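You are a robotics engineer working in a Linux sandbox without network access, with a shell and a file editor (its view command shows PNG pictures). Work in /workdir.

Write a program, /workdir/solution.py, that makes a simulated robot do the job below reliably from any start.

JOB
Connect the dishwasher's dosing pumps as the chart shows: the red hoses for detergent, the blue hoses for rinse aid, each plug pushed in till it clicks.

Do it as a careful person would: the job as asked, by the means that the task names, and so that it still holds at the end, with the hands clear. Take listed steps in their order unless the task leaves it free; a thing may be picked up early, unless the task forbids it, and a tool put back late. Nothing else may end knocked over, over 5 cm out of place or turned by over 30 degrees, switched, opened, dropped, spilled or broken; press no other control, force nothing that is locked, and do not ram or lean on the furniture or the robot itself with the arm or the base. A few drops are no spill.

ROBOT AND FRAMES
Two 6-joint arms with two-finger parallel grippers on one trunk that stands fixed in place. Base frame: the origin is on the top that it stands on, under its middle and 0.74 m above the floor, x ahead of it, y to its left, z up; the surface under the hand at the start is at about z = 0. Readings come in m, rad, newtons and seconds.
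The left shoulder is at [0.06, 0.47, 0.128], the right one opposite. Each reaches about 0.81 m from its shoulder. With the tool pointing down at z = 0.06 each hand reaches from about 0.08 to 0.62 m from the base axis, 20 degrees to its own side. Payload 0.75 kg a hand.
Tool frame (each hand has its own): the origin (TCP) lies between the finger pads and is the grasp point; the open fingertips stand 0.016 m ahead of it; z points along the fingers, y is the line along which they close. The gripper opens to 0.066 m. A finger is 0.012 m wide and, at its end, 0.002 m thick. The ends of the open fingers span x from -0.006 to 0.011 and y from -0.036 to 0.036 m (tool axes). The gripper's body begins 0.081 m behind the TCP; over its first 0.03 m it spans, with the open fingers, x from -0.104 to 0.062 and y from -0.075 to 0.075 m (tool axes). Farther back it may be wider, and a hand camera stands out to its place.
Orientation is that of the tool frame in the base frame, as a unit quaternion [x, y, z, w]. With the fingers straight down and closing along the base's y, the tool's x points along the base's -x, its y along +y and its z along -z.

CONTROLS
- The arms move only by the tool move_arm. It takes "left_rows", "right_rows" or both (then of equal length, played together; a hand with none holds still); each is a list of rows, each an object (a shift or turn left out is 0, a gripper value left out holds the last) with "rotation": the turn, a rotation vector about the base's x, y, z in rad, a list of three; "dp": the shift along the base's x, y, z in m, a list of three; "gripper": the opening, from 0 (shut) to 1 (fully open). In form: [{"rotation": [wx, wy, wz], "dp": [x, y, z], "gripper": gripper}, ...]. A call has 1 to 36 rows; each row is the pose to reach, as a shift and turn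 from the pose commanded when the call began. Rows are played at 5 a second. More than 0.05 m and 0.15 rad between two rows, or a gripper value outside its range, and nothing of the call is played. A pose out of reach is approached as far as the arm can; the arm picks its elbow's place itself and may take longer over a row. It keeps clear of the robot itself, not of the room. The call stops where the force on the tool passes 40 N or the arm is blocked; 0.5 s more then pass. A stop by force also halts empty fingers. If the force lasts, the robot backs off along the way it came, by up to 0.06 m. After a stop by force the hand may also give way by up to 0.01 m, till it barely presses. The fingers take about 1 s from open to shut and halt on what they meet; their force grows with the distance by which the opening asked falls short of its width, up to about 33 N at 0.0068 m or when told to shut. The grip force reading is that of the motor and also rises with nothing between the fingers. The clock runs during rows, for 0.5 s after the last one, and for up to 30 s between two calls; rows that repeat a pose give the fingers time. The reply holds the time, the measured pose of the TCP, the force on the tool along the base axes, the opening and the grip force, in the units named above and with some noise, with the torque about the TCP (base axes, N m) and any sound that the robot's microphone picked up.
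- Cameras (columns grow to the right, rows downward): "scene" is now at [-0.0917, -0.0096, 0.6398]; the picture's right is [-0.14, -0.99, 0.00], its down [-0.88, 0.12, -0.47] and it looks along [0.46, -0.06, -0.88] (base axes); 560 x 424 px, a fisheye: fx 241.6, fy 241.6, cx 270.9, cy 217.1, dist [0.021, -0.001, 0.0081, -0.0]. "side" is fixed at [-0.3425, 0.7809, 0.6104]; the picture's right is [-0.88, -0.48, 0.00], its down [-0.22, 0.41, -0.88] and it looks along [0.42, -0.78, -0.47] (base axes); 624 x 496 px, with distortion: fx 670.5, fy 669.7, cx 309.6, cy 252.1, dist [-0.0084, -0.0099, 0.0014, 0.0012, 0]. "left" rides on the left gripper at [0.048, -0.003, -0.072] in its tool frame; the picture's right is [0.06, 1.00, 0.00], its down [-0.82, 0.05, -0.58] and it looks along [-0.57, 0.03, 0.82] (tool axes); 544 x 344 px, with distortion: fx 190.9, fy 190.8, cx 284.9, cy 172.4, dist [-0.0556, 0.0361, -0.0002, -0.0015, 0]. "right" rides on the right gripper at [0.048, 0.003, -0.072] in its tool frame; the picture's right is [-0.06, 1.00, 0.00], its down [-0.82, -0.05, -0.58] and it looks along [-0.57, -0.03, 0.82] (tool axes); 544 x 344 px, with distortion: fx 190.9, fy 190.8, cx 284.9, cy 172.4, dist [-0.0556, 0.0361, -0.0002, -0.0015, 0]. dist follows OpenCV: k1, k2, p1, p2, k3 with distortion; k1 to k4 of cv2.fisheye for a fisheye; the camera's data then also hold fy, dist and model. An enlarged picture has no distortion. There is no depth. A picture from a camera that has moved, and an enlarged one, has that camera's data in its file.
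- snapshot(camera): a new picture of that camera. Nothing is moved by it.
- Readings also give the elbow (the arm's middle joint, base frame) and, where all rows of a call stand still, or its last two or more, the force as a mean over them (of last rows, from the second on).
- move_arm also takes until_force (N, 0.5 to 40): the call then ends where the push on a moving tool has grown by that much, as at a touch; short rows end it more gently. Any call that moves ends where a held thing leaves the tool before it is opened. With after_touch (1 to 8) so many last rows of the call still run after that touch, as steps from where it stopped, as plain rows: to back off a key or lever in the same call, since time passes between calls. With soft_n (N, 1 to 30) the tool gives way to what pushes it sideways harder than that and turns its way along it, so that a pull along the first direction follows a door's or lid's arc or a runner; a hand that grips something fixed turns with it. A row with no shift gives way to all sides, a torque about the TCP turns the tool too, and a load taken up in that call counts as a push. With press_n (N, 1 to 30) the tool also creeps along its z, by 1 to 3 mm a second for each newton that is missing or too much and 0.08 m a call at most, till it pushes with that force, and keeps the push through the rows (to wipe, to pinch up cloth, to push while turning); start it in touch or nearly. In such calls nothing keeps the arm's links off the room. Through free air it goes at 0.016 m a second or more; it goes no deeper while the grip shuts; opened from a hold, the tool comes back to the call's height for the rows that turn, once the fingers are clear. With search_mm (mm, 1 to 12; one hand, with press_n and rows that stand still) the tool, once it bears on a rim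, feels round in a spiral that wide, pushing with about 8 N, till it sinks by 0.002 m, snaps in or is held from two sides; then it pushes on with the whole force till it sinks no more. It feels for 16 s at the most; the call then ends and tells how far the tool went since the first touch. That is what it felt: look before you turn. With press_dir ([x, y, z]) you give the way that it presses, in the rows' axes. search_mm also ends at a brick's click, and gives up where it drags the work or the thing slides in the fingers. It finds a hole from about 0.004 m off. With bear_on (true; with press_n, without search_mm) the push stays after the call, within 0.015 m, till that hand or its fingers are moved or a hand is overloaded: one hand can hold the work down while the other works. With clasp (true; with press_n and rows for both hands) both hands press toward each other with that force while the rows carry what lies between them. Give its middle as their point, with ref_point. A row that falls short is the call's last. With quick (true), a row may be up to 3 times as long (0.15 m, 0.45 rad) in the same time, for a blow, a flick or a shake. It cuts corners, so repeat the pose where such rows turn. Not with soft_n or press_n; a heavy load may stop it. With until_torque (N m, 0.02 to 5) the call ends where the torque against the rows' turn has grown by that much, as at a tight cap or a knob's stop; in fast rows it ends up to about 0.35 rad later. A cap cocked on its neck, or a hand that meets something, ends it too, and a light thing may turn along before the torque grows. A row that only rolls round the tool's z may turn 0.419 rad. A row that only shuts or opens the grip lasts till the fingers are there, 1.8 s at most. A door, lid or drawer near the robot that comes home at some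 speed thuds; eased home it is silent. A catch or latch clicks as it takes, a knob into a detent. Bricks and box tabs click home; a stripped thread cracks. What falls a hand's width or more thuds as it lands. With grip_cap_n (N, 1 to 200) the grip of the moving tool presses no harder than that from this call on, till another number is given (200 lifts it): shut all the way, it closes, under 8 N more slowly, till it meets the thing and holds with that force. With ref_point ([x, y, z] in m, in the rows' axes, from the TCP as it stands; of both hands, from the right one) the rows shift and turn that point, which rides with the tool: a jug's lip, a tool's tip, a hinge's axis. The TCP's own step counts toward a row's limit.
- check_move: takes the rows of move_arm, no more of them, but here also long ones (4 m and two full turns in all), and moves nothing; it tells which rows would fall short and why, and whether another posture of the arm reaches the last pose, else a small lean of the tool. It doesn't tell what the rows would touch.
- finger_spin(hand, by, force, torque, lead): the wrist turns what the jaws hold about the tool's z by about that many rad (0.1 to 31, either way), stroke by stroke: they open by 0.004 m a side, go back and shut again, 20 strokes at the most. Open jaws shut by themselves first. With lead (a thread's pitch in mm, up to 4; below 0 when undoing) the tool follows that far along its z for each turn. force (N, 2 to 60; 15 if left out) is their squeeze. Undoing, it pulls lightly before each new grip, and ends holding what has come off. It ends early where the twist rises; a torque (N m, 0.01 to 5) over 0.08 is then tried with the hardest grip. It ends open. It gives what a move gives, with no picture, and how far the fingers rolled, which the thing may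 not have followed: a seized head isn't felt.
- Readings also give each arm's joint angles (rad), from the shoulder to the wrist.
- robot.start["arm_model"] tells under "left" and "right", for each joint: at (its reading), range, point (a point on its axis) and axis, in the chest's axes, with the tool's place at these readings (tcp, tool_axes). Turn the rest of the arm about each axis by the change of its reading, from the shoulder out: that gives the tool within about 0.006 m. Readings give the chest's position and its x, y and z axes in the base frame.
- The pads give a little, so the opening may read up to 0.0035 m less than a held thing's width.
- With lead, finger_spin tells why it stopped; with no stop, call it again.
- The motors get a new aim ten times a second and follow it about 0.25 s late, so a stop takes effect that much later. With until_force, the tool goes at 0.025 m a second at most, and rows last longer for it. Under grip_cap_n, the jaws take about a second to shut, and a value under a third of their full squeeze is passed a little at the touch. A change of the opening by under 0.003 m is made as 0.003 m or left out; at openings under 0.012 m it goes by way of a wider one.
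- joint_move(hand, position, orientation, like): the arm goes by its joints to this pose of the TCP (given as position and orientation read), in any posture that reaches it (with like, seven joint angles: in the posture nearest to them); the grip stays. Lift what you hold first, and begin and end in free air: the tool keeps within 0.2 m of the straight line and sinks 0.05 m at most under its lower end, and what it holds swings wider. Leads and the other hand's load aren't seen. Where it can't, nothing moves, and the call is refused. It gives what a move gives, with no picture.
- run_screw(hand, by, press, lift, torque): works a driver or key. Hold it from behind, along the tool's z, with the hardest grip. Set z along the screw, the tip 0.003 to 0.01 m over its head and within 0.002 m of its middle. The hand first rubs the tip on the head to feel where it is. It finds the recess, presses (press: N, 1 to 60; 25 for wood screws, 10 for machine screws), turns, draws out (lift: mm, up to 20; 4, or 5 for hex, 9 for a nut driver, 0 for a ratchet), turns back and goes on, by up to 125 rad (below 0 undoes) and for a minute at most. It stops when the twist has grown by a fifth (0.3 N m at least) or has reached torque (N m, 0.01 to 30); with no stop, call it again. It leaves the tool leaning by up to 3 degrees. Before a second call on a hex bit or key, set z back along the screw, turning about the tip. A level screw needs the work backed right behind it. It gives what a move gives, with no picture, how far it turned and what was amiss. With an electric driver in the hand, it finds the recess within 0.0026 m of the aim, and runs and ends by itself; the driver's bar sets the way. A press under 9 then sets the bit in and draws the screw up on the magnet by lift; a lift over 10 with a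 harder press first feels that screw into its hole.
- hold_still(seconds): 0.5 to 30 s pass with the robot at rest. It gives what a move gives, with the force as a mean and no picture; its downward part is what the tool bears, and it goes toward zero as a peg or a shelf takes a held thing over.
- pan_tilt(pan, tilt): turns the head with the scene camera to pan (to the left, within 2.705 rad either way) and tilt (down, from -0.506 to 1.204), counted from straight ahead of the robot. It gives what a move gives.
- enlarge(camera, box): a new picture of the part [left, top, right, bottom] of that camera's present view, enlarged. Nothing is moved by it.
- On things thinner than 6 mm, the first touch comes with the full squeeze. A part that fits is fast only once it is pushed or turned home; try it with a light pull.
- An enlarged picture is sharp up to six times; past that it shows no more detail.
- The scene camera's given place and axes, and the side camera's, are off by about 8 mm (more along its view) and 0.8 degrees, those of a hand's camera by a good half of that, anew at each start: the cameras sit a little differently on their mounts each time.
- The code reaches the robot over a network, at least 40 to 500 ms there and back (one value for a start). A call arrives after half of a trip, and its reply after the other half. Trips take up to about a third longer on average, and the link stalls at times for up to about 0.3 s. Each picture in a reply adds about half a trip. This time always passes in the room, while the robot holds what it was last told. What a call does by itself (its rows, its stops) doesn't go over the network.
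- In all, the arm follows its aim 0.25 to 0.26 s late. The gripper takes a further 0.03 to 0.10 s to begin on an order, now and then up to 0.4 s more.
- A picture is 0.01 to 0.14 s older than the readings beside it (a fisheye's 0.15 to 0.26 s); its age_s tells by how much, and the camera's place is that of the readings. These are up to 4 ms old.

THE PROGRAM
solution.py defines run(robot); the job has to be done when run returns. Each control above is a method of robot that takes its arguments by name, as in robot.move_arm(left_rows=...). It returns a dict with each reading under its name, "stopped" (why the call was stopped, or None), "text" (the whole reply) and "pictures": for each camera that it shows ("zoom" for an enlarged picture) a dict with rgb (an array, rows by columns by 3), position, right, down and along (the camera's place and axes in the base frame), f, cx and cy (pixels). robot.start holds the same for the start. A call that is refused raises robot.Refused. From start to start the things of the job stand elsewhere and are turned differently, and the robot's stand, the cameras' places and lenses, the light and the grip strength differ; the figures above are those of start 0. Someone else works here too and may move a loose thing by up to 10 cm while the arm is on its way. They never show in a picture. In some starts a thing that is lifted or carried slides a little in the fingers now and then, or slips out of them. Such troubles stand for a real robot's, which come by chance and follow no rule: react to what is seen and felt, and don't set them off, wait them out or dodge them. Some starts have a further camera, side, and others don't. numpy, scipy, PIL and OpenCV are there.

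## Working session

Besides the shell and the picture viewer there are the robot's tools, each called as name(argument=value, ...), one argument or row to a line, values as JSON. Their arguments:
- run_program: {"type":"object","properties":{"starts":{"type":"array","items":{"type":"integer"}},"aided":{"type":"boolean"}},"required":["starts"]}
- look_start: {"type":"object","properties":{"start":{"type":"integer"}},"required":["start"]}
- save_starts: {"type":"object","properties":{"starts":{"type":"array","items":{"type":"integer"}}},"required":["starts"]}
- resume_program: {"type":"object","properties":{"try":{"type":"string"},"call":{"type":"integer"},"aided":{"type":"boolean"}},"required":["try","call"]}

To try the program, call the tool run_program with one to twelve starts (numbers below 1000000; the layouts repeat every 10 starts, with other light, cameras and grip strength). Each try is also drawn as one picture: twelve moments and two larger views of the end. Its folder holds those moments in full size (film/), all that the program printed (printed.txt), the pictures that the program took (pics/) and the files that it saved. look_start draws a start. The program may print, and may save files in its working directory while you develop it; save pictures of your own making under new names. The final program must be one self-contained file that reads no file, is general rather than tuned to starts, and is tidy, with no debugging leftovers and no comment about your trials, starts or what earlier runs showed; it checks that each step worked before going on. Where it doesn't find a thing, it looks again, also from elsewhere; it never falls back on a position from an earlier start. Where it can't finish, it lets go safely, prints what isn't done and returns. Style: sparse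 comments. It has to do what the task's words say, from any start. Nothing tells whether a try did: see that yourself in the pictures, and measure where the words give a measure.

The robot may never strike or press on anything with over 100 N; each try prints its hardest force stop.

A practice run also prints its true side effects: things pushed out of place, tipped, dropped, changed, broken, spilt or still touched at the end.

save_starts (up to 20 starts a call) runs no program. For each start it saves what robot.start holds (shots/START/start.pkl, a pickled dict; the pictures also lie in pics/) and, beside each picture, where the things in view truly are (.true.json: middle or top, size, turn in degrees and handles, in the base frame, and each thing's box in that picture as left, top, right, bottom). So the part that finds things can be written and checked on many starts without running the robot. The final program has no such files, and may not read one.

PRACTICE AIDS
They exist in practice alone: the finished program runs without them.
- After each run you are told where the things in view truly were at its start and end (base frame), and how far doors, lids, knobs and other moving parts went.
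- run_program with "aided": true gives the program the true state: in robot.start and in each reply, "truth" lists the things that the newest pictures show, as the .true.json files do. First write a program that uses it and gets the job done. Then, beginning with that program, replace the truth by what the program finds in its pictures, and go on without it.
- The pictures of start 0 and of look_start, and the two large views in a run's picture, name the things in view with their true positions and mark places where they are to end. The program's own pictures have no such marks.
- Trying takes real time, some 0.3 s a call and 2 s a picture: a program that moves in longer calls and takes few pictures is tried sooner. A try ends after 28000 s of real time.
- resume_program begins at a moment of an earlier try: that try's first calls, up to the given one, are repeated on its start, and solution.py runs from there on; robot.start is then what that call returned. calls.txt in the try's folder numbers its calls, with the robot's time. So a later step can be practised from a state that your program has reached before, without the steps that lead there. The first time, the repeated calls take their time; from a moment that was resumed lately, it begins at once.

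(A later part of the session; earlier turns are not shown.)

```bash
cd /workdir; wc -l src/*.py; cat src/f_job.py
```

```text
  199 src/a_vis.py
  118 src/b_models.py
  110 src/c_arm.py
  146 src/d_hand.py
  124 src/e_scene.py
  409 src/f_job.py
 1106 total


GAP = 0.38
ENTERED, LATCHED, SEATED = 0.004, 0.0122, 0.014
SIGHT_BIAS, PITCH_BIAS = 0.0003, 0.01
HEAD_BOXES = ([85, 110, 290, 335], [250, 110, 455, 335])
SIDES = {"red": 1, "blue": -1}
Hose = namedtuple("Hose", "colour ends courses port sure")
Task = namedtuple("Task", "cost colour plug course port sure")

# Ways to hold, as tilt, roll and twist: the skewed ones reach nearer to the shoulder.
PLUG_HOLDS = np.radians([(35, 0, 0), (31, 0, 0), (42, 0, 0), (33, 10, 0), (33, 10, 12), (33, 15, 20), (40, 10, 12)])
HOSE_HOLDS = np.radians([(35, 0, 0), (17, 0, 0), (0, 0, 0), (25, 10, 15)])
FINGERTIP = np.array([0.0087, 0, 0.0154])
HAND_CORNERS = np.array([[-0.104, 0, -0.081], [-0.03, 0.075, -0.081], [-0.03, -0.075, -0.081], [0.07, 0.04, -0.081],
                         [0.07, -0.04, -0.081], [0.05, 0, -0.2], [0, 0.02, 0.01], [0, -0.02, 0.01]])

# Where to seek a plug, as (limit, spacing) on its six axes.
SEEK_LYING = ([(0.016, 0.002), (0.016, 0.002), 0, 0, 0, (0.15, 0.05)],
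              [(0.016, 0.002), (0.016, 0.002), 0, (0.26, 0.26), (0.24, 0.08), (0.3, 0.06)])
SEEK_HELD = ([0] * 6, [(0.004, 0.001), (0.001, 0.001), (0.002, 0.001), 0, (0.08, 0.04), 0],
             [(0.012, 0.0015), (0.001, 0.001), (0.005, 0.001), (0.2, 0.2), (0.3, 0.06), 0])
SEEK_IN_PORT = ([(0.009, 0.0015), (0.004, 0.001), (0.002, 0.002), (0.39, 0.13), (0.1, 0.1), 0],)


def grasp(tilt, roll, twist, below):
    """The hand's pose in the frame of what it takes, its lower fingertip so far below the middle."""
    axes = turn(twist * Z) @ turn(roll * X) @ facing(0, tilt)
    return pose(np.array([-0.008, 0, 0.012 * abs(roll) - below]) - axes @ FINGERTIP, axes)


def clears_rig(tool):
    x, y, z = apply(tool, HAND_CORNERS).T
    return not ((x > 0.002) & (abs(y) < 0.39) & (z < 0.152)).any()


def seated(y, depth=SEATED):
    return pose([depth - PLUG_HALF, y, PORT_Z])


def entering(y, depth, lean, pitch=0.0):
    """A plug's pose with its tip at this depth on a port's axis."""
    tip = pose([depth, y, PORT_Z + SIGHT_BIAS], turn((PITCH_BIAS + pitch) * Y) @ turn(lean * X))
    return tip @ pose(-PLUG_HALF * X)


def links(colour):
    ports = [y for _, y in CHART[colour]]
    return ports[:2], ports[2:]


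def loop(a, b):
    """Roughly where a hose comes to lie between two ports."""
    angles = np.linspace(0, np.pi, 40)
    depth = np.sqrt((HOSE_LENGTH / 2.2)**2 - ((a - b) / 2)**2)
    return np.column_stack([-0.034 - depth * np.sin(angles)**0.7, (a + b) / 2 + (a - b) / 2 * np.cos(angles)])


def nearness(places, place, width):
    return np.exp(-((np.reshape(places, (-1, 2)) - place)**2).sum(1).min(initial=1) / width**2)


class Job:
    def __init__(self, robot):
        self.robot = robot
        self.hands = {"red": Hand(robot, "left"), "blue": Hand(robot, "right")}
        self.filled, self.latched = set(), set()
        self.snags = []

    def park(self, hand):
        home = pose([0.2, hand.arm.hinges[0, 1], 0.3], facing(0, 0.3))
        for _ in range(3):
            over = moved(hand.pose, max(0, 0.14 - hand.pose[2, 3]) * np.array([-0.2, 0, 1]))
            if hand.go(over, inverse(hand.rig) @ home):
                break

    def head_pictures(self):
        return [Picture(self.robot.enlarge(camera="scene", box=box)["pictures"]["zoom"]) for box in HEAD_BOXES]

    def find_rig(self):
        for pan, tilt in ((0, 1.15), (0.1, 1.08), (-0.1, 1.2)):
            self.robot.pan_tilt(pan=pan, tilt=tilt)
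            whole = Picture(self.robot.snapshot(camera="scene")["pictures"]["scene"])
            fit = find_rig_from_head(whole, self.head_pictures())
            if fit.share > 0.4:
                self.head_view, rig, along = fit.view, whole.camera @ fit.view, whole.camera[:3, 2]
                for hand in self.hands.values():
                    hand.rig = pose(rig[:3, 3] - along * rig[2, 3] / along[2], turn(heading(rig) * Z))
                return True
        return False

    def line_up(self, colour):
        """Sets a hand's readings right by sights of its own fingers and of its pump."""
        hand, pump = self.hands[colour], np.array([0, np.mean([y for _, y in CHART[colour][1:3]]), 0.065])

        def fingers(aside):
            over = pose([-0.15, pump[1] + aside, 0.2], facing(0, -0.2))
            return hand.go(over, moved(over, -0.11 * Z), gripper=1) and hand.find_fingers()

        def sight(back, aside, doubt):
            hand.go(pose([-back, pump[1] + aside, 0.03 + 0.8 * back], facing(0, 0.6)), within=0.008)
            return hand.find_rig([hand.shoot(), hand.shoot(pump, 0.6)], RIG_EDGES, pump, doubt)

        found = (any(fingers(aside) for aside in (0, 0.04, -0.04, 0.08))
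                 and any(sight(0.11, aside, 0.02) and sight(0.06, 0, 0.003) for aside in (0, 0.02, -0.02)))
        self.park(hand)
        return found

    def plan_from_hand(self, colour):
        hand = self.hands[colour]
        hand.go(pose([-0.16, SIDES[colour] * 0.18, 0.34], facing(0, 0)), gripper=0, within=0.005)
        closer = [hand.shoot(np.array([-0.13, SIDES[colour] * y, 0]), 0.5) for y in (0.06, 0.3)]
        plan = Plan([hand.shoot()] + closer, hand.view)
        self.park(hand)
        return plan

    def hoses(self, plan, colour):
        """The unfinished hoses; a hose's port is the one that its first end sits in, if any."""
        begun = [y for link in links(colour) for y in link if self.filled & set(link) == {y}]
        count = sum(not set(link) <= self.filled for link in links(colour))
        if not count:
            return []
        ends = [(1, seated(y)) for y in begun] + plan.plugs(colour, 2 * count - len(begun) + 3)
        return [Hose(colour, (ends[i][1], ends[j][1]), courses, begun[i] if i < len(begun) else None, sure or not begun)
                for (i, j), (*courses, sure) in plan.pairs(colour, ends, count).items() if j >= len(begun)]

    def tasks(self, plan, colours):
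        """What could be done next, the most promising first."""
        hoses = [hose for colour in colours for hose in self.hoses(plan, colour)]
        loops = [loop(*link) for colour in COLOURS for link in links(colour) if set(link) <= self.filled]
        tasks = []
        for hose in hoses:
            hand, others = self.hands[hose.colour], [other for other in hoses if other is not hose]
            lying = np.concatenate([np.zeros((0, 2))] + loops + [other.courses[0] for other in others])
            shoulder = apply(inverse(hand.rig), hand.arm.hinges[0])[:2]
            for link in links(hose.colour):
                if hose.port in link:
                    port = link[1 - link.index(hose.port)]
                    tasks.append(Task(-3, hose.colour, hose.ends[1], hose.courses[1], port, hose.sure))
                if hose.port is not None or self.filled & set(link):
                    continue
                covers = sum(nearness(loop(*link), end[:2, 3], 0.03) for other in others for end in other.ends)
                astray = abs(np.mean(link) - np.mean([end[1, 3] for end in hose.ends]))
                for end, mate, course in zip(hose.ends, hose.ends[::-1], hose.courses):
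                    port = max(link) if end[1, 3] > mate[1, 3] else min(link)
                    carry, spread = seated(port)[:2, 3] - end[:2, 3], unit(mate[:2, 3] - end[:2, 3])
                    swung = mate[:2, 3] + 0.4 * carry + 0.045 * spread
                    cramped = np.clip((0.21 - np.linalg.norm(swung - shoulder)) / 0.03, 0, 1)
                    cost = 0.2 * covers + 5 * astray + 0.3 * nearness(lying, swung, 0.03) + 0.3 * cramped
                    tasks.append(Task(cost, hose.colour, end, course, port, hose.sure))
        return sorted(tasks, key=lambda task: task.cost + 2 * plan.crowding(task.plug) + self.snagged(task.plug))

    def snagged(self, plug):
        """How often a plug has given trouble where it lies."""
        return sum(np.linalg.norm(place - plug[:2, 3]) < 0.025 for place in self.snags)

    def hold_for(self, colour, thing, ways=PLUG_HOLDS, below=0.0058):
        hand = self.hands[colour]
        if thing[2, 3] < PORT_Z / 2 and any(thing[0, 3] > -0.055 and abs(thing[1, 3] - y) < 0.025 for y in self.filled):
            return None
        for tilt, roll, twist in ways * [1, SIDES[colour], SIDES[colour]]:
            hold = grasp(tilt, roll, twist, below)
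            if clears_rig(thing @ hold) and hand.reaches(*self.descent(hand, thing @ hold), thing @ hold):
                return hold
        return None

    def descent(self, hand, goal):
        over = moved(goal, (0.12 - goal[2, 3]) * Z)
        return moved(hand.pose, difference(over, hand.pose) / 2), over, moved(goal, 0.03 * Z)

    def step(self, plan, tasks):
        """Connects one plug, or else draws the most promising one to where it can be taken."""
        for task in (task for task in tasks if task.cost < tasks[0].cost + 0.4):
            snags = self.snagged(task.plug)
            clear = snags % 2 == 1 if plan.crowding(task.plug) > 0.12 else snags % 3 < 2
            hold = self.hold_for(task.colour, task.plug) if clear and task.sure else None
            if hold is not None:
                break
        else:
            task = tasks[0]
        hand = self.hands[task.colour]
        if hold is None:
            self.draw_clear(plan, task)
        elif self.pick(task, hold):
            self.connect(plan, task)
        if task.port not in self.filled:
            self.snags.append(task.plug[:2, 3])
        self.let_go(hand)
        self.park(hand)

    def connect(self, plan, task):
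        hand = self.hands[task.colour]
        taken = hand.pose
        if plan.cover(task.plug, (-20, 35), (11, 24)) + plan.cover(task.plug, (16, 35), (0, 11)) > 0.05:
            hand.go(moved(hand.pose, apply(task.plug, [-0.035, 0, 0.003]) - task.plug[:3, 3]), pace=0.01)
        if self.insert(task.colour, task.port):
            self.filled.add(task.port)
            self.latched.add(task.port)
        elif hand.depth > ENTERED:
            self.let_go(hand)
            self.secure(task.colour, task.port)
        elif hand.arm.width > 0.01:
            self.put_back(hand, taken)

    def free_spot(self, plan, task):
        """A place not far off where the plug would lie clear of the hoses and within reach."""
        hand, near = self.hands[task.colour], task.plug[:2, 3]
        spots = np.stack(np.meshgrid(np.arange(-0.18, -0.055, 0.01), near[1] + np.arange(-0.15, 0.15, 0.01), 0), -1)
        spots = spots.reshape(-1, 3)
        clearance = plan.clearance(np.vstack([apply(task.plug, 0.012 * X)[:2], task.course[:24]]))
        room = np.min([plan.at(clearance, spots + x * X) for x in (-0.03, -0.01, 0.01, 0.03)], 0)
        placed, away = apply(hand.rig, spots)[:, :2], np.linalg.norm(spots[:, :2] - near, axis=1)
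        shortfalls = [0.035 - room, 0.24 - np.linalg.norm(placed - hand.arm.hinges[0, :2], axis=1),
                      0.17 - np.linalg.norm(placed, axis=1), 0.04 - away,
                      np.linalg.norm(spots[:, :2] - task.course[-1], axis=1) - 0.7 * HOSE_LENGTH]
        return spots[np.argmin(away + 5 * np.clip(shortfalls, 0, None).sum(0))]

    def draw_clear(self, plan, task):
        """Takes the hose close behind a plug that can't be taken, and draws the plug to a free spot."""
        hand, course, plug = self.hands[task.colour], task.course, task.plug[:3, 3] * [1, 1, 0]
        for i in range(3, len(course) // 2, 2):
            ahead = unit(course[i - 2] - course[i + 2])
            yaw = (np.arctan2(ahead[1], ahead[0]) + np.pi / 2) % np.pi - np.pi / 2
            part = pose([*course[i], 0], turn(yaw * Z))
            hold = self.hold_for(task.colour, part, HOSE_HOLDS, 0.002) if plan.crowding(part) < 0.05 else None
            if hold is not None:
                break
        else:
            return
        if not (hand.go(*self.descent(hand, part @ hold), gripper=0.45, within=0.004) and hand.land(part @ hold, 0.002)):
            return
        hand.arm.grip(0)
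        if 0.002 < hand.arm.width < 0.01:
            grip, back = hand.pose, 0.03 * np.append(-ahead, 0) * (plan.crowding(task.plug) > 0.05)
            swing = np.clip(-heading(task.plug), -0.6, 0.6) * (i < 12) * Z
            goal = nudge(np.append(self.free_spot(plan, task) - plug, swing), plug) @ grip
            hand.go(moved(grip, back + 0.008 * Z), moved(goal, 0.015 * Z), moved(goal, 0.002 * Z), pace=0.012)

    def pick(self, task, hold):
        hand = self.hands[task.colour]
        if not hand.go(*self.descent(hand, task.plug @ hold), gripper=GAP + 0.2 * abs(hold[0, 1]), within=0.004):
            return False
        plug = hand.find_plug(task.colour, task.plug, SEEK_LYING)
        return plug is not None and self.close_on(task.colour, plug, hold)

    def close_on(self, colour, plug, hold):
        hand = self.hands[colour]
        if not hand.go(moved(plug @ hold, 0.006 * Z), within=0.002):
            return False
        plug = hand.find_plug(colour, plug, SEEK_LYING)
        if plug is None or not hand.land(plug @ hold, 0.0012):
            return False
        hand.arm.grip(0)
        held = inverse(hand.pose) @ plug
        axis = unit(held[:3, 0] * [1, 0, 1])
        hand.held = pose(held[:3, 3] * [1, 0, 1], np.column_stack([axis, Y, np.cross(axis, Y)]))
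        return self.check_grip(colour)

    def check_grip(self, colour):
        """Measures how the plug sits in the fingers, and tells whether it can be pushed home so."""
        hand = self.hands[colour]
        plug = hand.find_plug(colour, hand.plug, SEEK_HELD) if 0.012 < hand.arm.width < 0.0165 else None
        if plug is None:
            return False
        hand.held = inverse(hand.pose) @ plug
        return 0.48 < np.arcsin(hand.held[2, 0]) < 0.9 and apply(inverse(hand.held), FINGERTIP)[0] < -0.001

    def insert(self, colour, y):
        hand, aside = self.hands[colour], np.zeros(3)

        def at(depth, pitch=0.0):
            return moved(entering(y, depth, lean, pitch), aside) @ inverse(hand.held)

        def sight(doubt):
            return self.check_grip(colour) and hand.find_port(y, doubt)

        start = hand.pose
        for lean in np.sign(y) * np.radians([0, 10, 20, 30, 40]):
            lifted = moved(start, [min(0, at(-0.024)[0, 3] - start[0, 3]), 0, 0.06])
            way = lifted, moved(at(-0.024), 0.03 * Z), at(-0.024)
            if hand.reaches(*way):
                break
        hand.go(*way, within=0.004, pace=0.02)
        if hand.arm.stopped or not sight(0.004):
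            return False
        for attempt in range(8):
            aside = 0.0008 * (attempt > 1) * turn(2.4 * attempt * X) @ Z
            hand.go(at(-0.014), within=0.0015)
            if not sight(0.0015):
                return False
            hand.go(at(-0.003), within=0.0007)
            if self.push(hand, at):
                return True
            if hand.depth > LATCHED:
                return False
        hand.go(at(-0.014))
        return False

    def push(self, hand, at):
        """Pushes along the port's axis till it clicks: harder while the plug sticks, and at last rocking it."""
        force, rock, hand.arm.clicked = 0, 0, False
        for _ in range(25):
            before = hand.depth
            hand.press(at(before + 0.0015, rock), force)
            if hand.depth - before < 0.0008:
                force += 4 if hand.depth > ENTERED and force < 18 else 2
                rock = 0 if force < 20 else -0.035 if rock > 0 else 0.035
            if hand.arm.clicked or hand.arm.stopped or force > (26 if hand.depth > ENTERED else 12):
                break
        if not hand.arm.clicked:
            hand.arm.relax()
        if hand.arm.clicked:
            for force in (14, 17):
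                hand.press(at(hand.depth + 0.0003), force)
            hand.arm.relax()
        return hand.arm.clicked

    def secure(self, colour, y):
        """Looks at a port from close by, and pushes home a plug that stands out of it."""
        hand = self.hands[colour]
        hold = self.hold_for(colour, seated(y), PLUG_HOLDS[[0, 3, 5]] * [1, 1, 0], 0.005)
        for _ in range(0 if hold is None else 3):
            near = seated(y, 0.006) @ hold
            hand.go(moved(near, 0.05 * Z - 0.01 * X), moved(near, 0.022 * Z - 0.01 * X), gripper=1, within=0.003)
            picture = hand.find_port(y, 0.004)
            if picture is None:
                continue
            mouth = picture.pixels(apply(hand.view, ring_edges(np.array([0, y, PORT_Z]), 0.002, X, 12)[:, 0]))
            if tint(sample(picture.smooth, mouth), colour).mean() < 0.3:
                self.filled.discard(y)
                self.latched.discard(y)
                break
            plug = hand.find_plug(colour, seated(y, 0.008), SEEK_IN_PORT)
            if plug is None:
                continue
            self.filled.add(y)
            if apply(plug, PLUG_HALF * X)[0] > LATCHED - 0.001 * (y in self.latched):
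                self.latched.add(y)
                break
            self.latched.discard(y)
            hand.arm.grip(GAP)
            if self.close_on(colour, plug, hold):
                lean = turn_vector(hand.plug[:3, :3])[0]
                if self.push(hand, lambda depth, pitch=0.0: entering(y, depth, lean, pitch) @ inverse(hand.held)):
                    self.latched.add(y)
            self.let_go(hand)

    def let_go(self, hand):
        if hand.arm.width < 0.9 * GAP * 0.066:
            hand.arm.grip(GAP)
            hand.go(moved(hand.pose, 0.01 * Z - 0.025 * hand.pose[:3, 2]), pace=0.015)
        hand.held = None

    def put_back(self, hand, taken):
        back = moved(hand.pose, min(0, -0.015 - hand.depth) * X)
        if hand.go(back, moved(taken, 0.04 * Z), moved(taken, 0.008 * Z), pace=0.015):
            hand.land(moved(taken, 0.002 * Z), 0.003)

    def inspect(self):
        for colour, hand in self.hands.items():
            for _, y in CHART[colour]:
                self.secure(colour, y)
                hand.go(moved(hand.pose, 0.03 * Z))
            self.park(hand)

    def missing(self):
        return [f"{colour} {name}" for colour in CHART for name, y in CHART[colour] if y not in self.latched]

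    def work(self):
        """Does the job, and gives what is left undone."""
        for hand in self.hands.values():
            self.park(hand)
        if not (self.find_rig() and all(self.line_up(colour) for colour in COLOURS)):
            return "nothing is connected, the pumps could not be made out"
        idle = 0
        for _ in range(40):
            plan = Plan(self.head_pictures(), self.head_view)
            tasks = self.tasks(plan, COLOURS)
            for colour in COLOURS:
                if not tasks and any(y not in self.filled for _, y in CHART[colour]):
                    plan = self.plan_from_hand(colour)
                    tasks = self.tasks(plan, [colour])
            if tasks:
                self.step(plan, tasks)
                continue
            self.inspect()
            idle += 1
            if not self.missing() or idle > 2:
                break
        if self.missing():
            return "no plug is home in " + ", ".join(self.missing())
        plan = Plan(self.head_pictures(), self.head_view)
        for colour in COLOURS:
            pairs = plan.pairs(colour, [(1, seated(y)) for _, y in CHART[colour]], 2)
            if any(sure and pair not in ((0, 1), (2, 3)) for pair, (_, _, sure) in pairs.items()):
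                return f"the {colour} hoses don't seem to run as the chart shows"
        return None


def run(robot):
    job = Job(robot)
    try:
        undone = job.work()
    except robot.Refused as refusal:
        undone = f"a call was refused ({refusal}); open ports: " + ", ".join(job.missing())
        for hand in job.hands.values():
            job.let_go(hand)
            job.park(hand)
    print("Not done: " + undone if undone else "All eight plugs are clicked in as the chart shows.")
```

```bash
cd /workdir; cat src/e_scene.py; cat src/d_hand.py
```

```text
def find_rig_from_head(whole, closer):
    """The rig's pose in the head camera's frame."""
    view, origin = inverse(whole.camera) @ pose([0.28, 0, 0]), np.zeros(3)
    steps = step_grid((0.11, 0.005), (0.09, 0.005), 0, 0, 0, (0.15, 0.03))
    view = view @ nudge(search_view(whole, RIG_EDGES_FROM_ABOVE[::4], view, origin, steps, 1.5), origin)
    return fit_view(closer, lambda _: RIG_EDGES_FROM_ABOVE, view, origin, [0.02] * 6,
                    [0.02, 0.02, 0.01, 0.01, 0.005, 0.005, 0.003])


def tint(rgb, colour):
    """How surely each pixel has the hoses' colour, from 0 to 1."""
    red, green, blue = np.moveaxis(np.log(rgb + 8), -1, 0)
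    lead = red - np.maximum(green, blue) - 0.4 if colour == "red" else blue - red - 0.35
    return np.float32(np.clip(lead / 0.35, 0, 1))


class Plan:
    """The top in front of the rig as seen from above, a cell to each millimetre."""

    CORNER, SHAPE = np.array([-0.47, -0.5]), (500, 1000)

    def __init__(self, pictures, view):
        self.view = view
        cells = np.dstack([*np.indices(self.SHAPE), np.full(self.SHAPE, 1000 * PLUG_Z)])
        places = apply(view, cells / 1000 + [*self.CORNER, 0])
        self.rgb = np.zeros(self.SHAPE + (3,), np.float32)
        for picture in pictures:
            pixels = picture.pixels(places)
            self.rgb = np.where(picture.inside(pixels)[..., None], sample(picture.smooth, pixels), self.rgb)
        self.tints = {colour: tint(self.rgb, colour) for colour in COLOURS}

    def at(self, image, places):
        return sample(image, 1000 * (np.asarray(places)[..., :2] - self.CORNER)[..., ::-1])

    def cover(self, frame, along, across):
        """The share that hoses cover of two strips beside a frame's x axis, given in millimetres."""
        across = np.arange(*across)
        places = np.stack(np.meshgrid(np.arange(*along), np.r_[-across, across], 0), -1) / 1000
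        return self.at(sum(self.tints.values()), apply(frame, places)).mean()

    def crowding(self, frame):
        """How much lies where the fingers would come down."""
        return self.cover(frame, (-16, 6), (11, 18))

    def clearance(self, without):
        """Each cell's distance from the nearest hose, leaving out what lies along a course."""
        free = np.uint8(sum(self.tints.values()) < 0.5)
        cv2.polylines(free, [np.int32(1000 * (without - self.CORNER)[:, ::-1])], False, 1, 22)
        return cv2.distanceTransform(free, cv2.DIST_L2, 3) / 1000

    def flattened(self, place):
        """Where a raised point shows on the plan."""
        eye = inverse(self.view)[:3, 3]
        return eye + (place - eye) * (eye[2] - PLUG_Z) / (eye[2] - place[2])

    def with_gleams(self, colour):
        """The tint, with the bright spots beside it filled in."""
        blue = np.uint8(self.rgb[..., 2])
        near = cv2.dilate(self.tints[colour], np.ones((13, 13), np.uint8))
        return np.maximum(self.tints[colour], near * (blue > 1.15 * cv2.medianBlur(blue, 41) + 10))

    def plugs(self, colour, most):
        """Lying plugs as (likeness, pose), the likeliest first."""
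        ahead = (np.arange(self.SHAPE[0]) / 1000 + self.CORNER[0])[:, None]
        plain, filled = (image * (ahead < -0.002) for image in (self.tints[colour], self.with_gleams(colour)))
        across, along = np.meshgrid(np.arange(-36, 37), np.arange(-36, 37))
        yaws, scores = np.radians(np.arange(0, 360, 6)), []

        def weigh(image, *parts):
            return cv2.filter2D(image, -1, np.float32(sum(weight * part / part.sum() for weight, part in parts)))

        for yaw in yaws:
            x, y = along * np.cos(yaw) + across * np.sin(yaw), abs(across * np.cos(yaw) - along * np.sin(yaw))
            half = np.interp(x, [-34, -25, -24, -16], [2.5, 2.5, 4, 7])
            inside = weigh(filled, (0.6, (x > -22) & (x < 9) & (y < half) & (y > 3.5)),
                           (0.15, (abs(x + 7) < 16) & (y <= 3.5)), (0.25, (x > -34) & (x < -23) & (y < half)))
            outside = weigh(plain, (0.35, (x > 13) & (x < 21) & (y < 7)),
                            (0.5, (x > -30) & (x < 13) & (y > half + 2.5) & (y < half + 6)))
            scores.append((inside - outside) * (ahead + PLUG_HALF * np.cos(yaw) < 0.004))
        best, which, found = np.max(scores, 0), np.argmax(scores, 0), []
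        while len(found) < most and best.max() > 0.45:
            cell = np.unravel_index(best.argmax(), best.shape)
            yaw = yaws[which[cell]]
            found.append((best[cell], pose([*(np.array(cell) / 1000 + self.CORNER), PLUG_Z], turn(yaw * Z))))
            ends = [np.round(cell + k * np.array([np.cos(yaw), np.sin(yaw)])).astype(int)[::-1] for k in (-26, 12)]
            cv2.line(best, *map(tuple, ends), 0, 19)
        return found

    def trace(self, colour, plug, others):
        """For each other plug, the cost and the course of the best hose from this plug to it."""
        image = cv2.GaussianBlur(self.with_gleams(colour), (0, 0), 1.5)
        rears = [self.flattened(apply(p, -PLUG_HALF * X))[:2] for p in [plug] + others]
        courses, yaws, costs = np.array([rears[:1]]), np.array([heading(plug) + np.pi]), np.zeros(1)
        bends, best = np.linspace(-0.4, 0.4, 9), [(np.inf, None)] * len(others)
        for length in np.arange(0.005, 1.15 * HOSE_LENGTH, 0.005):
            yaws = (yaws[:, None] + bends).ravel()
            heads = np.repeat(courses[:, -1], len(bends), 0) + 0.005 * np.column_stack([np.cos(yaws), np.sin(yaws)])
            costs = (costs[:, None] + 4 * bends**2).ravel() + np.clip(1 - self.at(image, heads) / 0.85, 0, 1)
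            order = np.argsort(costs)
            cells = np.round(np.column_stack([heads / 0.002, yaws % (2 * np.pi) / 0.2])[order]) @ [1e6, 1e3, 1]
            keep = order[np.sort(np.unique(cells, return_index=True)[1])[:2500]]
            courses = np.concatenate([courses[keep // len(bends)], heads[keep, None]], 1)
            yaws, costs = yaws[keep], costs[keep]
            for i, other in enumerate(others):
                total = (costs + ((courses[:, -1] - rears[i + 1])**2).sum(1) / 0.004**2
                         + 10 * (1 - np.cos(yaws - heading(other))) + ((length - HOSE_LENGTH) / 0.012)**2)
                if total.min() < best[i][0]:
                    best[i] = total.min(), courses[total.argmin()]
        return best

    def pairs(self, colour, ends, count):
        """Up to count pairs of these (likeness, pose) that hoses join: the course from each end, and if it's sure."""
        plugs = [plug for _, plug in ends]
        traces = [self.trace(colour, plug, plugs) for plug in plugs]
        costs = {(i, j): min(traces[i][j][0], traces[j][i][0], 70) + 150 * (2 - ends[i][0] - ends[j][0])
                 for i, j in combinations(range(len(ends)), 2)}
        totals = {way: sum(min(costs[pair], 100) for pair in way)
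                  for way in combinations(costs, min(count, len(ends) // 2)) if len(set(sum(way, ()))) == 2 * len(way)}
        best = min(totals, key=totals.get)
        rivals = [way for way in totals if totals[way] < totals[best] + 12]
        return {(i, j): (traces[i][j][1], traces[j][i][1], all((i, j) in way for way in rivals))
                for i, j in best if costs[i, j] < 100}


def facing(yaw, tilt):
    """The axes of a hand that points down, leant forward by tilt and turned by yaw."""
    return turn(yaw * Z) @ turn(-tilt * Y) @ np.diag([-1.0, 1, -1])


def heading(frame):
    return np.arctan2(frame[1, 0], frame[0, 0])


class Hand:
    """An arm with its camera. Poses are in the rig's frame, and sights of the rig correct the readings."""

    def __init__(self, robot, side):
        self.robot, self.side, self.arm = robot, side, Arm(robot, side)
        self.lens = Picture(robot.start["pictures"][side])
        self.mount = inverse(self.arm.tool) @ self.lens.camera
        self.tool_view = inverse(self.mount)
        self.rig, self.error = np.eye(4), np.zeros(6)
        self.held = None

    @property
    def pose(self):
        return moved(inverse(self.rig) @ self.arm.tool, self.error)

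    @property
    def view(self):
        return self.tool_view @ inverse(self.pose)

    @property
    def plug(self):
        return self.pose @ self.held

    @property
    def depth(self):
        """How far the held plug's tip lies beyond the ports' faces."""
        return apply(self.plug, PLUG_HALF * X)[0]

    def reading(self, goal):
        return self.rig @ moved(goal, -self.error)

    def reaches(self, *goals):
        """Whether the arm can pass through the goals, with some room to spare at the last."""
        goals = [self.reading(goal) for goal in goals]
        spare = 0.005 * unit((self.arm.hinges[0] - goals[-1][:3, 3]) * [1, 1, 0]) - 0.004 * Z
        return self.arm.reaches(goals + [moved(goals[-1], spare)])

    def go(self, *goals, gripper=None, within=np.inf, pace=0.03):
        """Passes through the goals, and tells whether it got to the last."""
        for _ in range(4):
            self.arm.go([self.reading(goal) for goal in goals], gripper, pace)
            goals, gripper = goals[-1:], None
            miss = np.linalg.norm(difference(goals[0], self.pose)[:3])
            if miss < within or self.arm.stopped:
                break
        return not self.arm.stopped and miss < within + 0.003

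    def land(self, goal, within):
        """Comes down to a goal, or to just over the top if the fingers meet that first."""
        sag, idle = self.arm.sag, max(self.arm.force[2], 7)
        for _ in range(4):
            if not self.go(goal):
                return False
            if self.arm.force[2] > idle + 5:
                self.arm.sag, goal = sag, moved(goal, (self.pose[2, 3] + 0.0008 - goal[2, 3]) * Z)
            elif np.linalg.norm(difference(goal, self.pose)[:3]) < within:
                break
        return np.linalg.norm(difference(goal, self.pose)[:3]) < within + 0.003

    def press(self, goal, force):
        self.arm.press(self.reading(goal), force * self.rig[:3, 0], apply(self.arm.tool @ self.held, 0.02 * X))

    def shoot(self, around=None, half=0.5):
        """A picture from the hand, whole or enlarged around a place."""
        if around is None:
            picture = Picture(self.robot.snapshot(camera=self.side)["pictures"][self.side])
        else:
            half = half * np.array([1, 0.63]) * self.lens.focal
            middle = np.clip(self.lens.pixels(apply(self.view, around)), half, self.lens.size - half)
            box = [int(v) for v in (*(middle - half), *(middle + half))]
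            picture = Picture(self.robot.enlarge(camera=self.side, box=box)["pictures"]["zoom"])
        self.arm.tool = picture.camera @ inverse(self.mount)
        return picture

    def fingers(self):
        return [apply(self.tool_view, outline) for outline in finger_outlines(self.arm.width)]

    def find_fingers(self):
        pictures = [self.shoot(), self.shoot(self.pose[:3, 3], 0.45)]
        edges, lens = finger_edges(self.arm.width), np.array([0.0476, self.mount[1, 3], -0.071])
        view = inverse(pose(lens, self.mount[:3, :3]))
        start = search_view(pictures[0], edges, view, lens, step_grid(*[(0.012, 0.002)] * 3, 0, 0, 0), 2)
        fit = fit_view(pictures, lambda _: edges, view, lens, [0.004] * 3 + [0.006] * 3, [0.03, 0.015, 0.006],
                       start=start)
        if fit.share > 0.7:
            self.tool_view = fit.view
        return fit.share > 0.7

    def find_rig(self, pictures, edges, around, doubt):
        """Fits the rig's edges near a point on it, and corrects the hand's pose by that."""
        view, tcp, outlines = self.view, self.pose[:3, 3], self.fingers()
        if self.held is not None:
            outlines += [plug_outline(self.tool_view @ self.held), apply(self.tool_view @ self.held, HANGING_HOSE)]
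        hidden, far = behind(outlines), 0.08 - tcp[0]
        edges = edges[abs(edges[:, 0, 1] - tcp[1]) < 1.3 * far]
        reaches, start = [0.015, 0.01, 0.007, 0.005, 0.003], None
        if doubt > 0.005:
            near = edges[abs(edges[:, 0, 1] - around[1]) < 0.06][::2]
            shifts = step_grid((0.04, 0.01), (0.06, 0.003), (0.04, 0.003), 0, 0, 0)
            turns = step_grid((0.008, 0.004), (0.003, 0.003), (0.003, 0.003), (0.12, 0.02), (0.1, 0.05), (0.15, 0.03))
            for some, steps in ((near, shifts), (edges[::3], turns)):
                view = view @ nudge(search_view(pictures[0], some, view, around, steps, 2, hidden), around)
            reaches = [0.03, 0.03, 0.02, 0.02, 0.015] + reaches
        else:
            steps = step_grid((doubt / 2, doubt / 4), *[(2 * doubt, min(0.01 * far, doubt / 3))] * 2, 0, 0, 0)
            start = search_view(pictures[0], edges, view, tcp, steps, 1.3, hidden)
        fit = fit_view(pictures, lambda _: edges, view, tcp, [doubt] * 3 + [3 * doubt] * 3, reaches, hidden, start)
        found = fit.share > 0.4 and fit.count > 25
        if found:
            self.error = difference(inverse(fit.view) @ self.tool_view, inverse(self.rig) @ self.arm.tool)
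        return found

    def find_port(self, y, doubt):
        """Corrects the hand's pose by a sight of a port; gives the picture, or None."""
        port, edges = np.array([0, y, PORT_Z]), face_edges(y)
        if self.held is None:
            edges = edges[np.linalg.norm(edges[:, 0] - port, axis=1) > 0.006]
        picture = self.shoot(port + 0.018 * Z, 0.6)
        return picture if self.find_rig([picture], edges, port, doubt) else None

    def find_plug(self, colour, guess, searches):
        """The pose of a plug near a guess, or None; the searches are tried in turn."""
        view, origin, fits = self.view @ guess, np.zeros(3), []
        picture = self.shoot(guess[:3, 3], 0.45 if self.held is None else 0.3)
        hidden = behind(self.fingers(), 0) if self.held is None else None
        for search in searches:
            spread = np.maximum([limits[0] / 2 if limits else 0 for limits in search], [0.003] * 3 + [0.05] * 3)
            start = search_view(picture, plug_edges(view, colour)[::2], view, origin, step_grid(*search),
                                0.0045 * picture.focal[0], hidden, 0.1)
            fits.append(fit_view([picture], lambda v: plug_edges(v, colour), view, origin, spread,
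                                 [0.025, 0.025, 0.015, 0.015, 0.01, 0.005, 0.005], hidden, start))
            if fits[-1].share > 0.7:
                break
        fit = max(fits, key=lambda fit: fit.count)
        return inverse(self.view) @ fit.view if fit.share > 0.42 and fit.count > 100 else None
```

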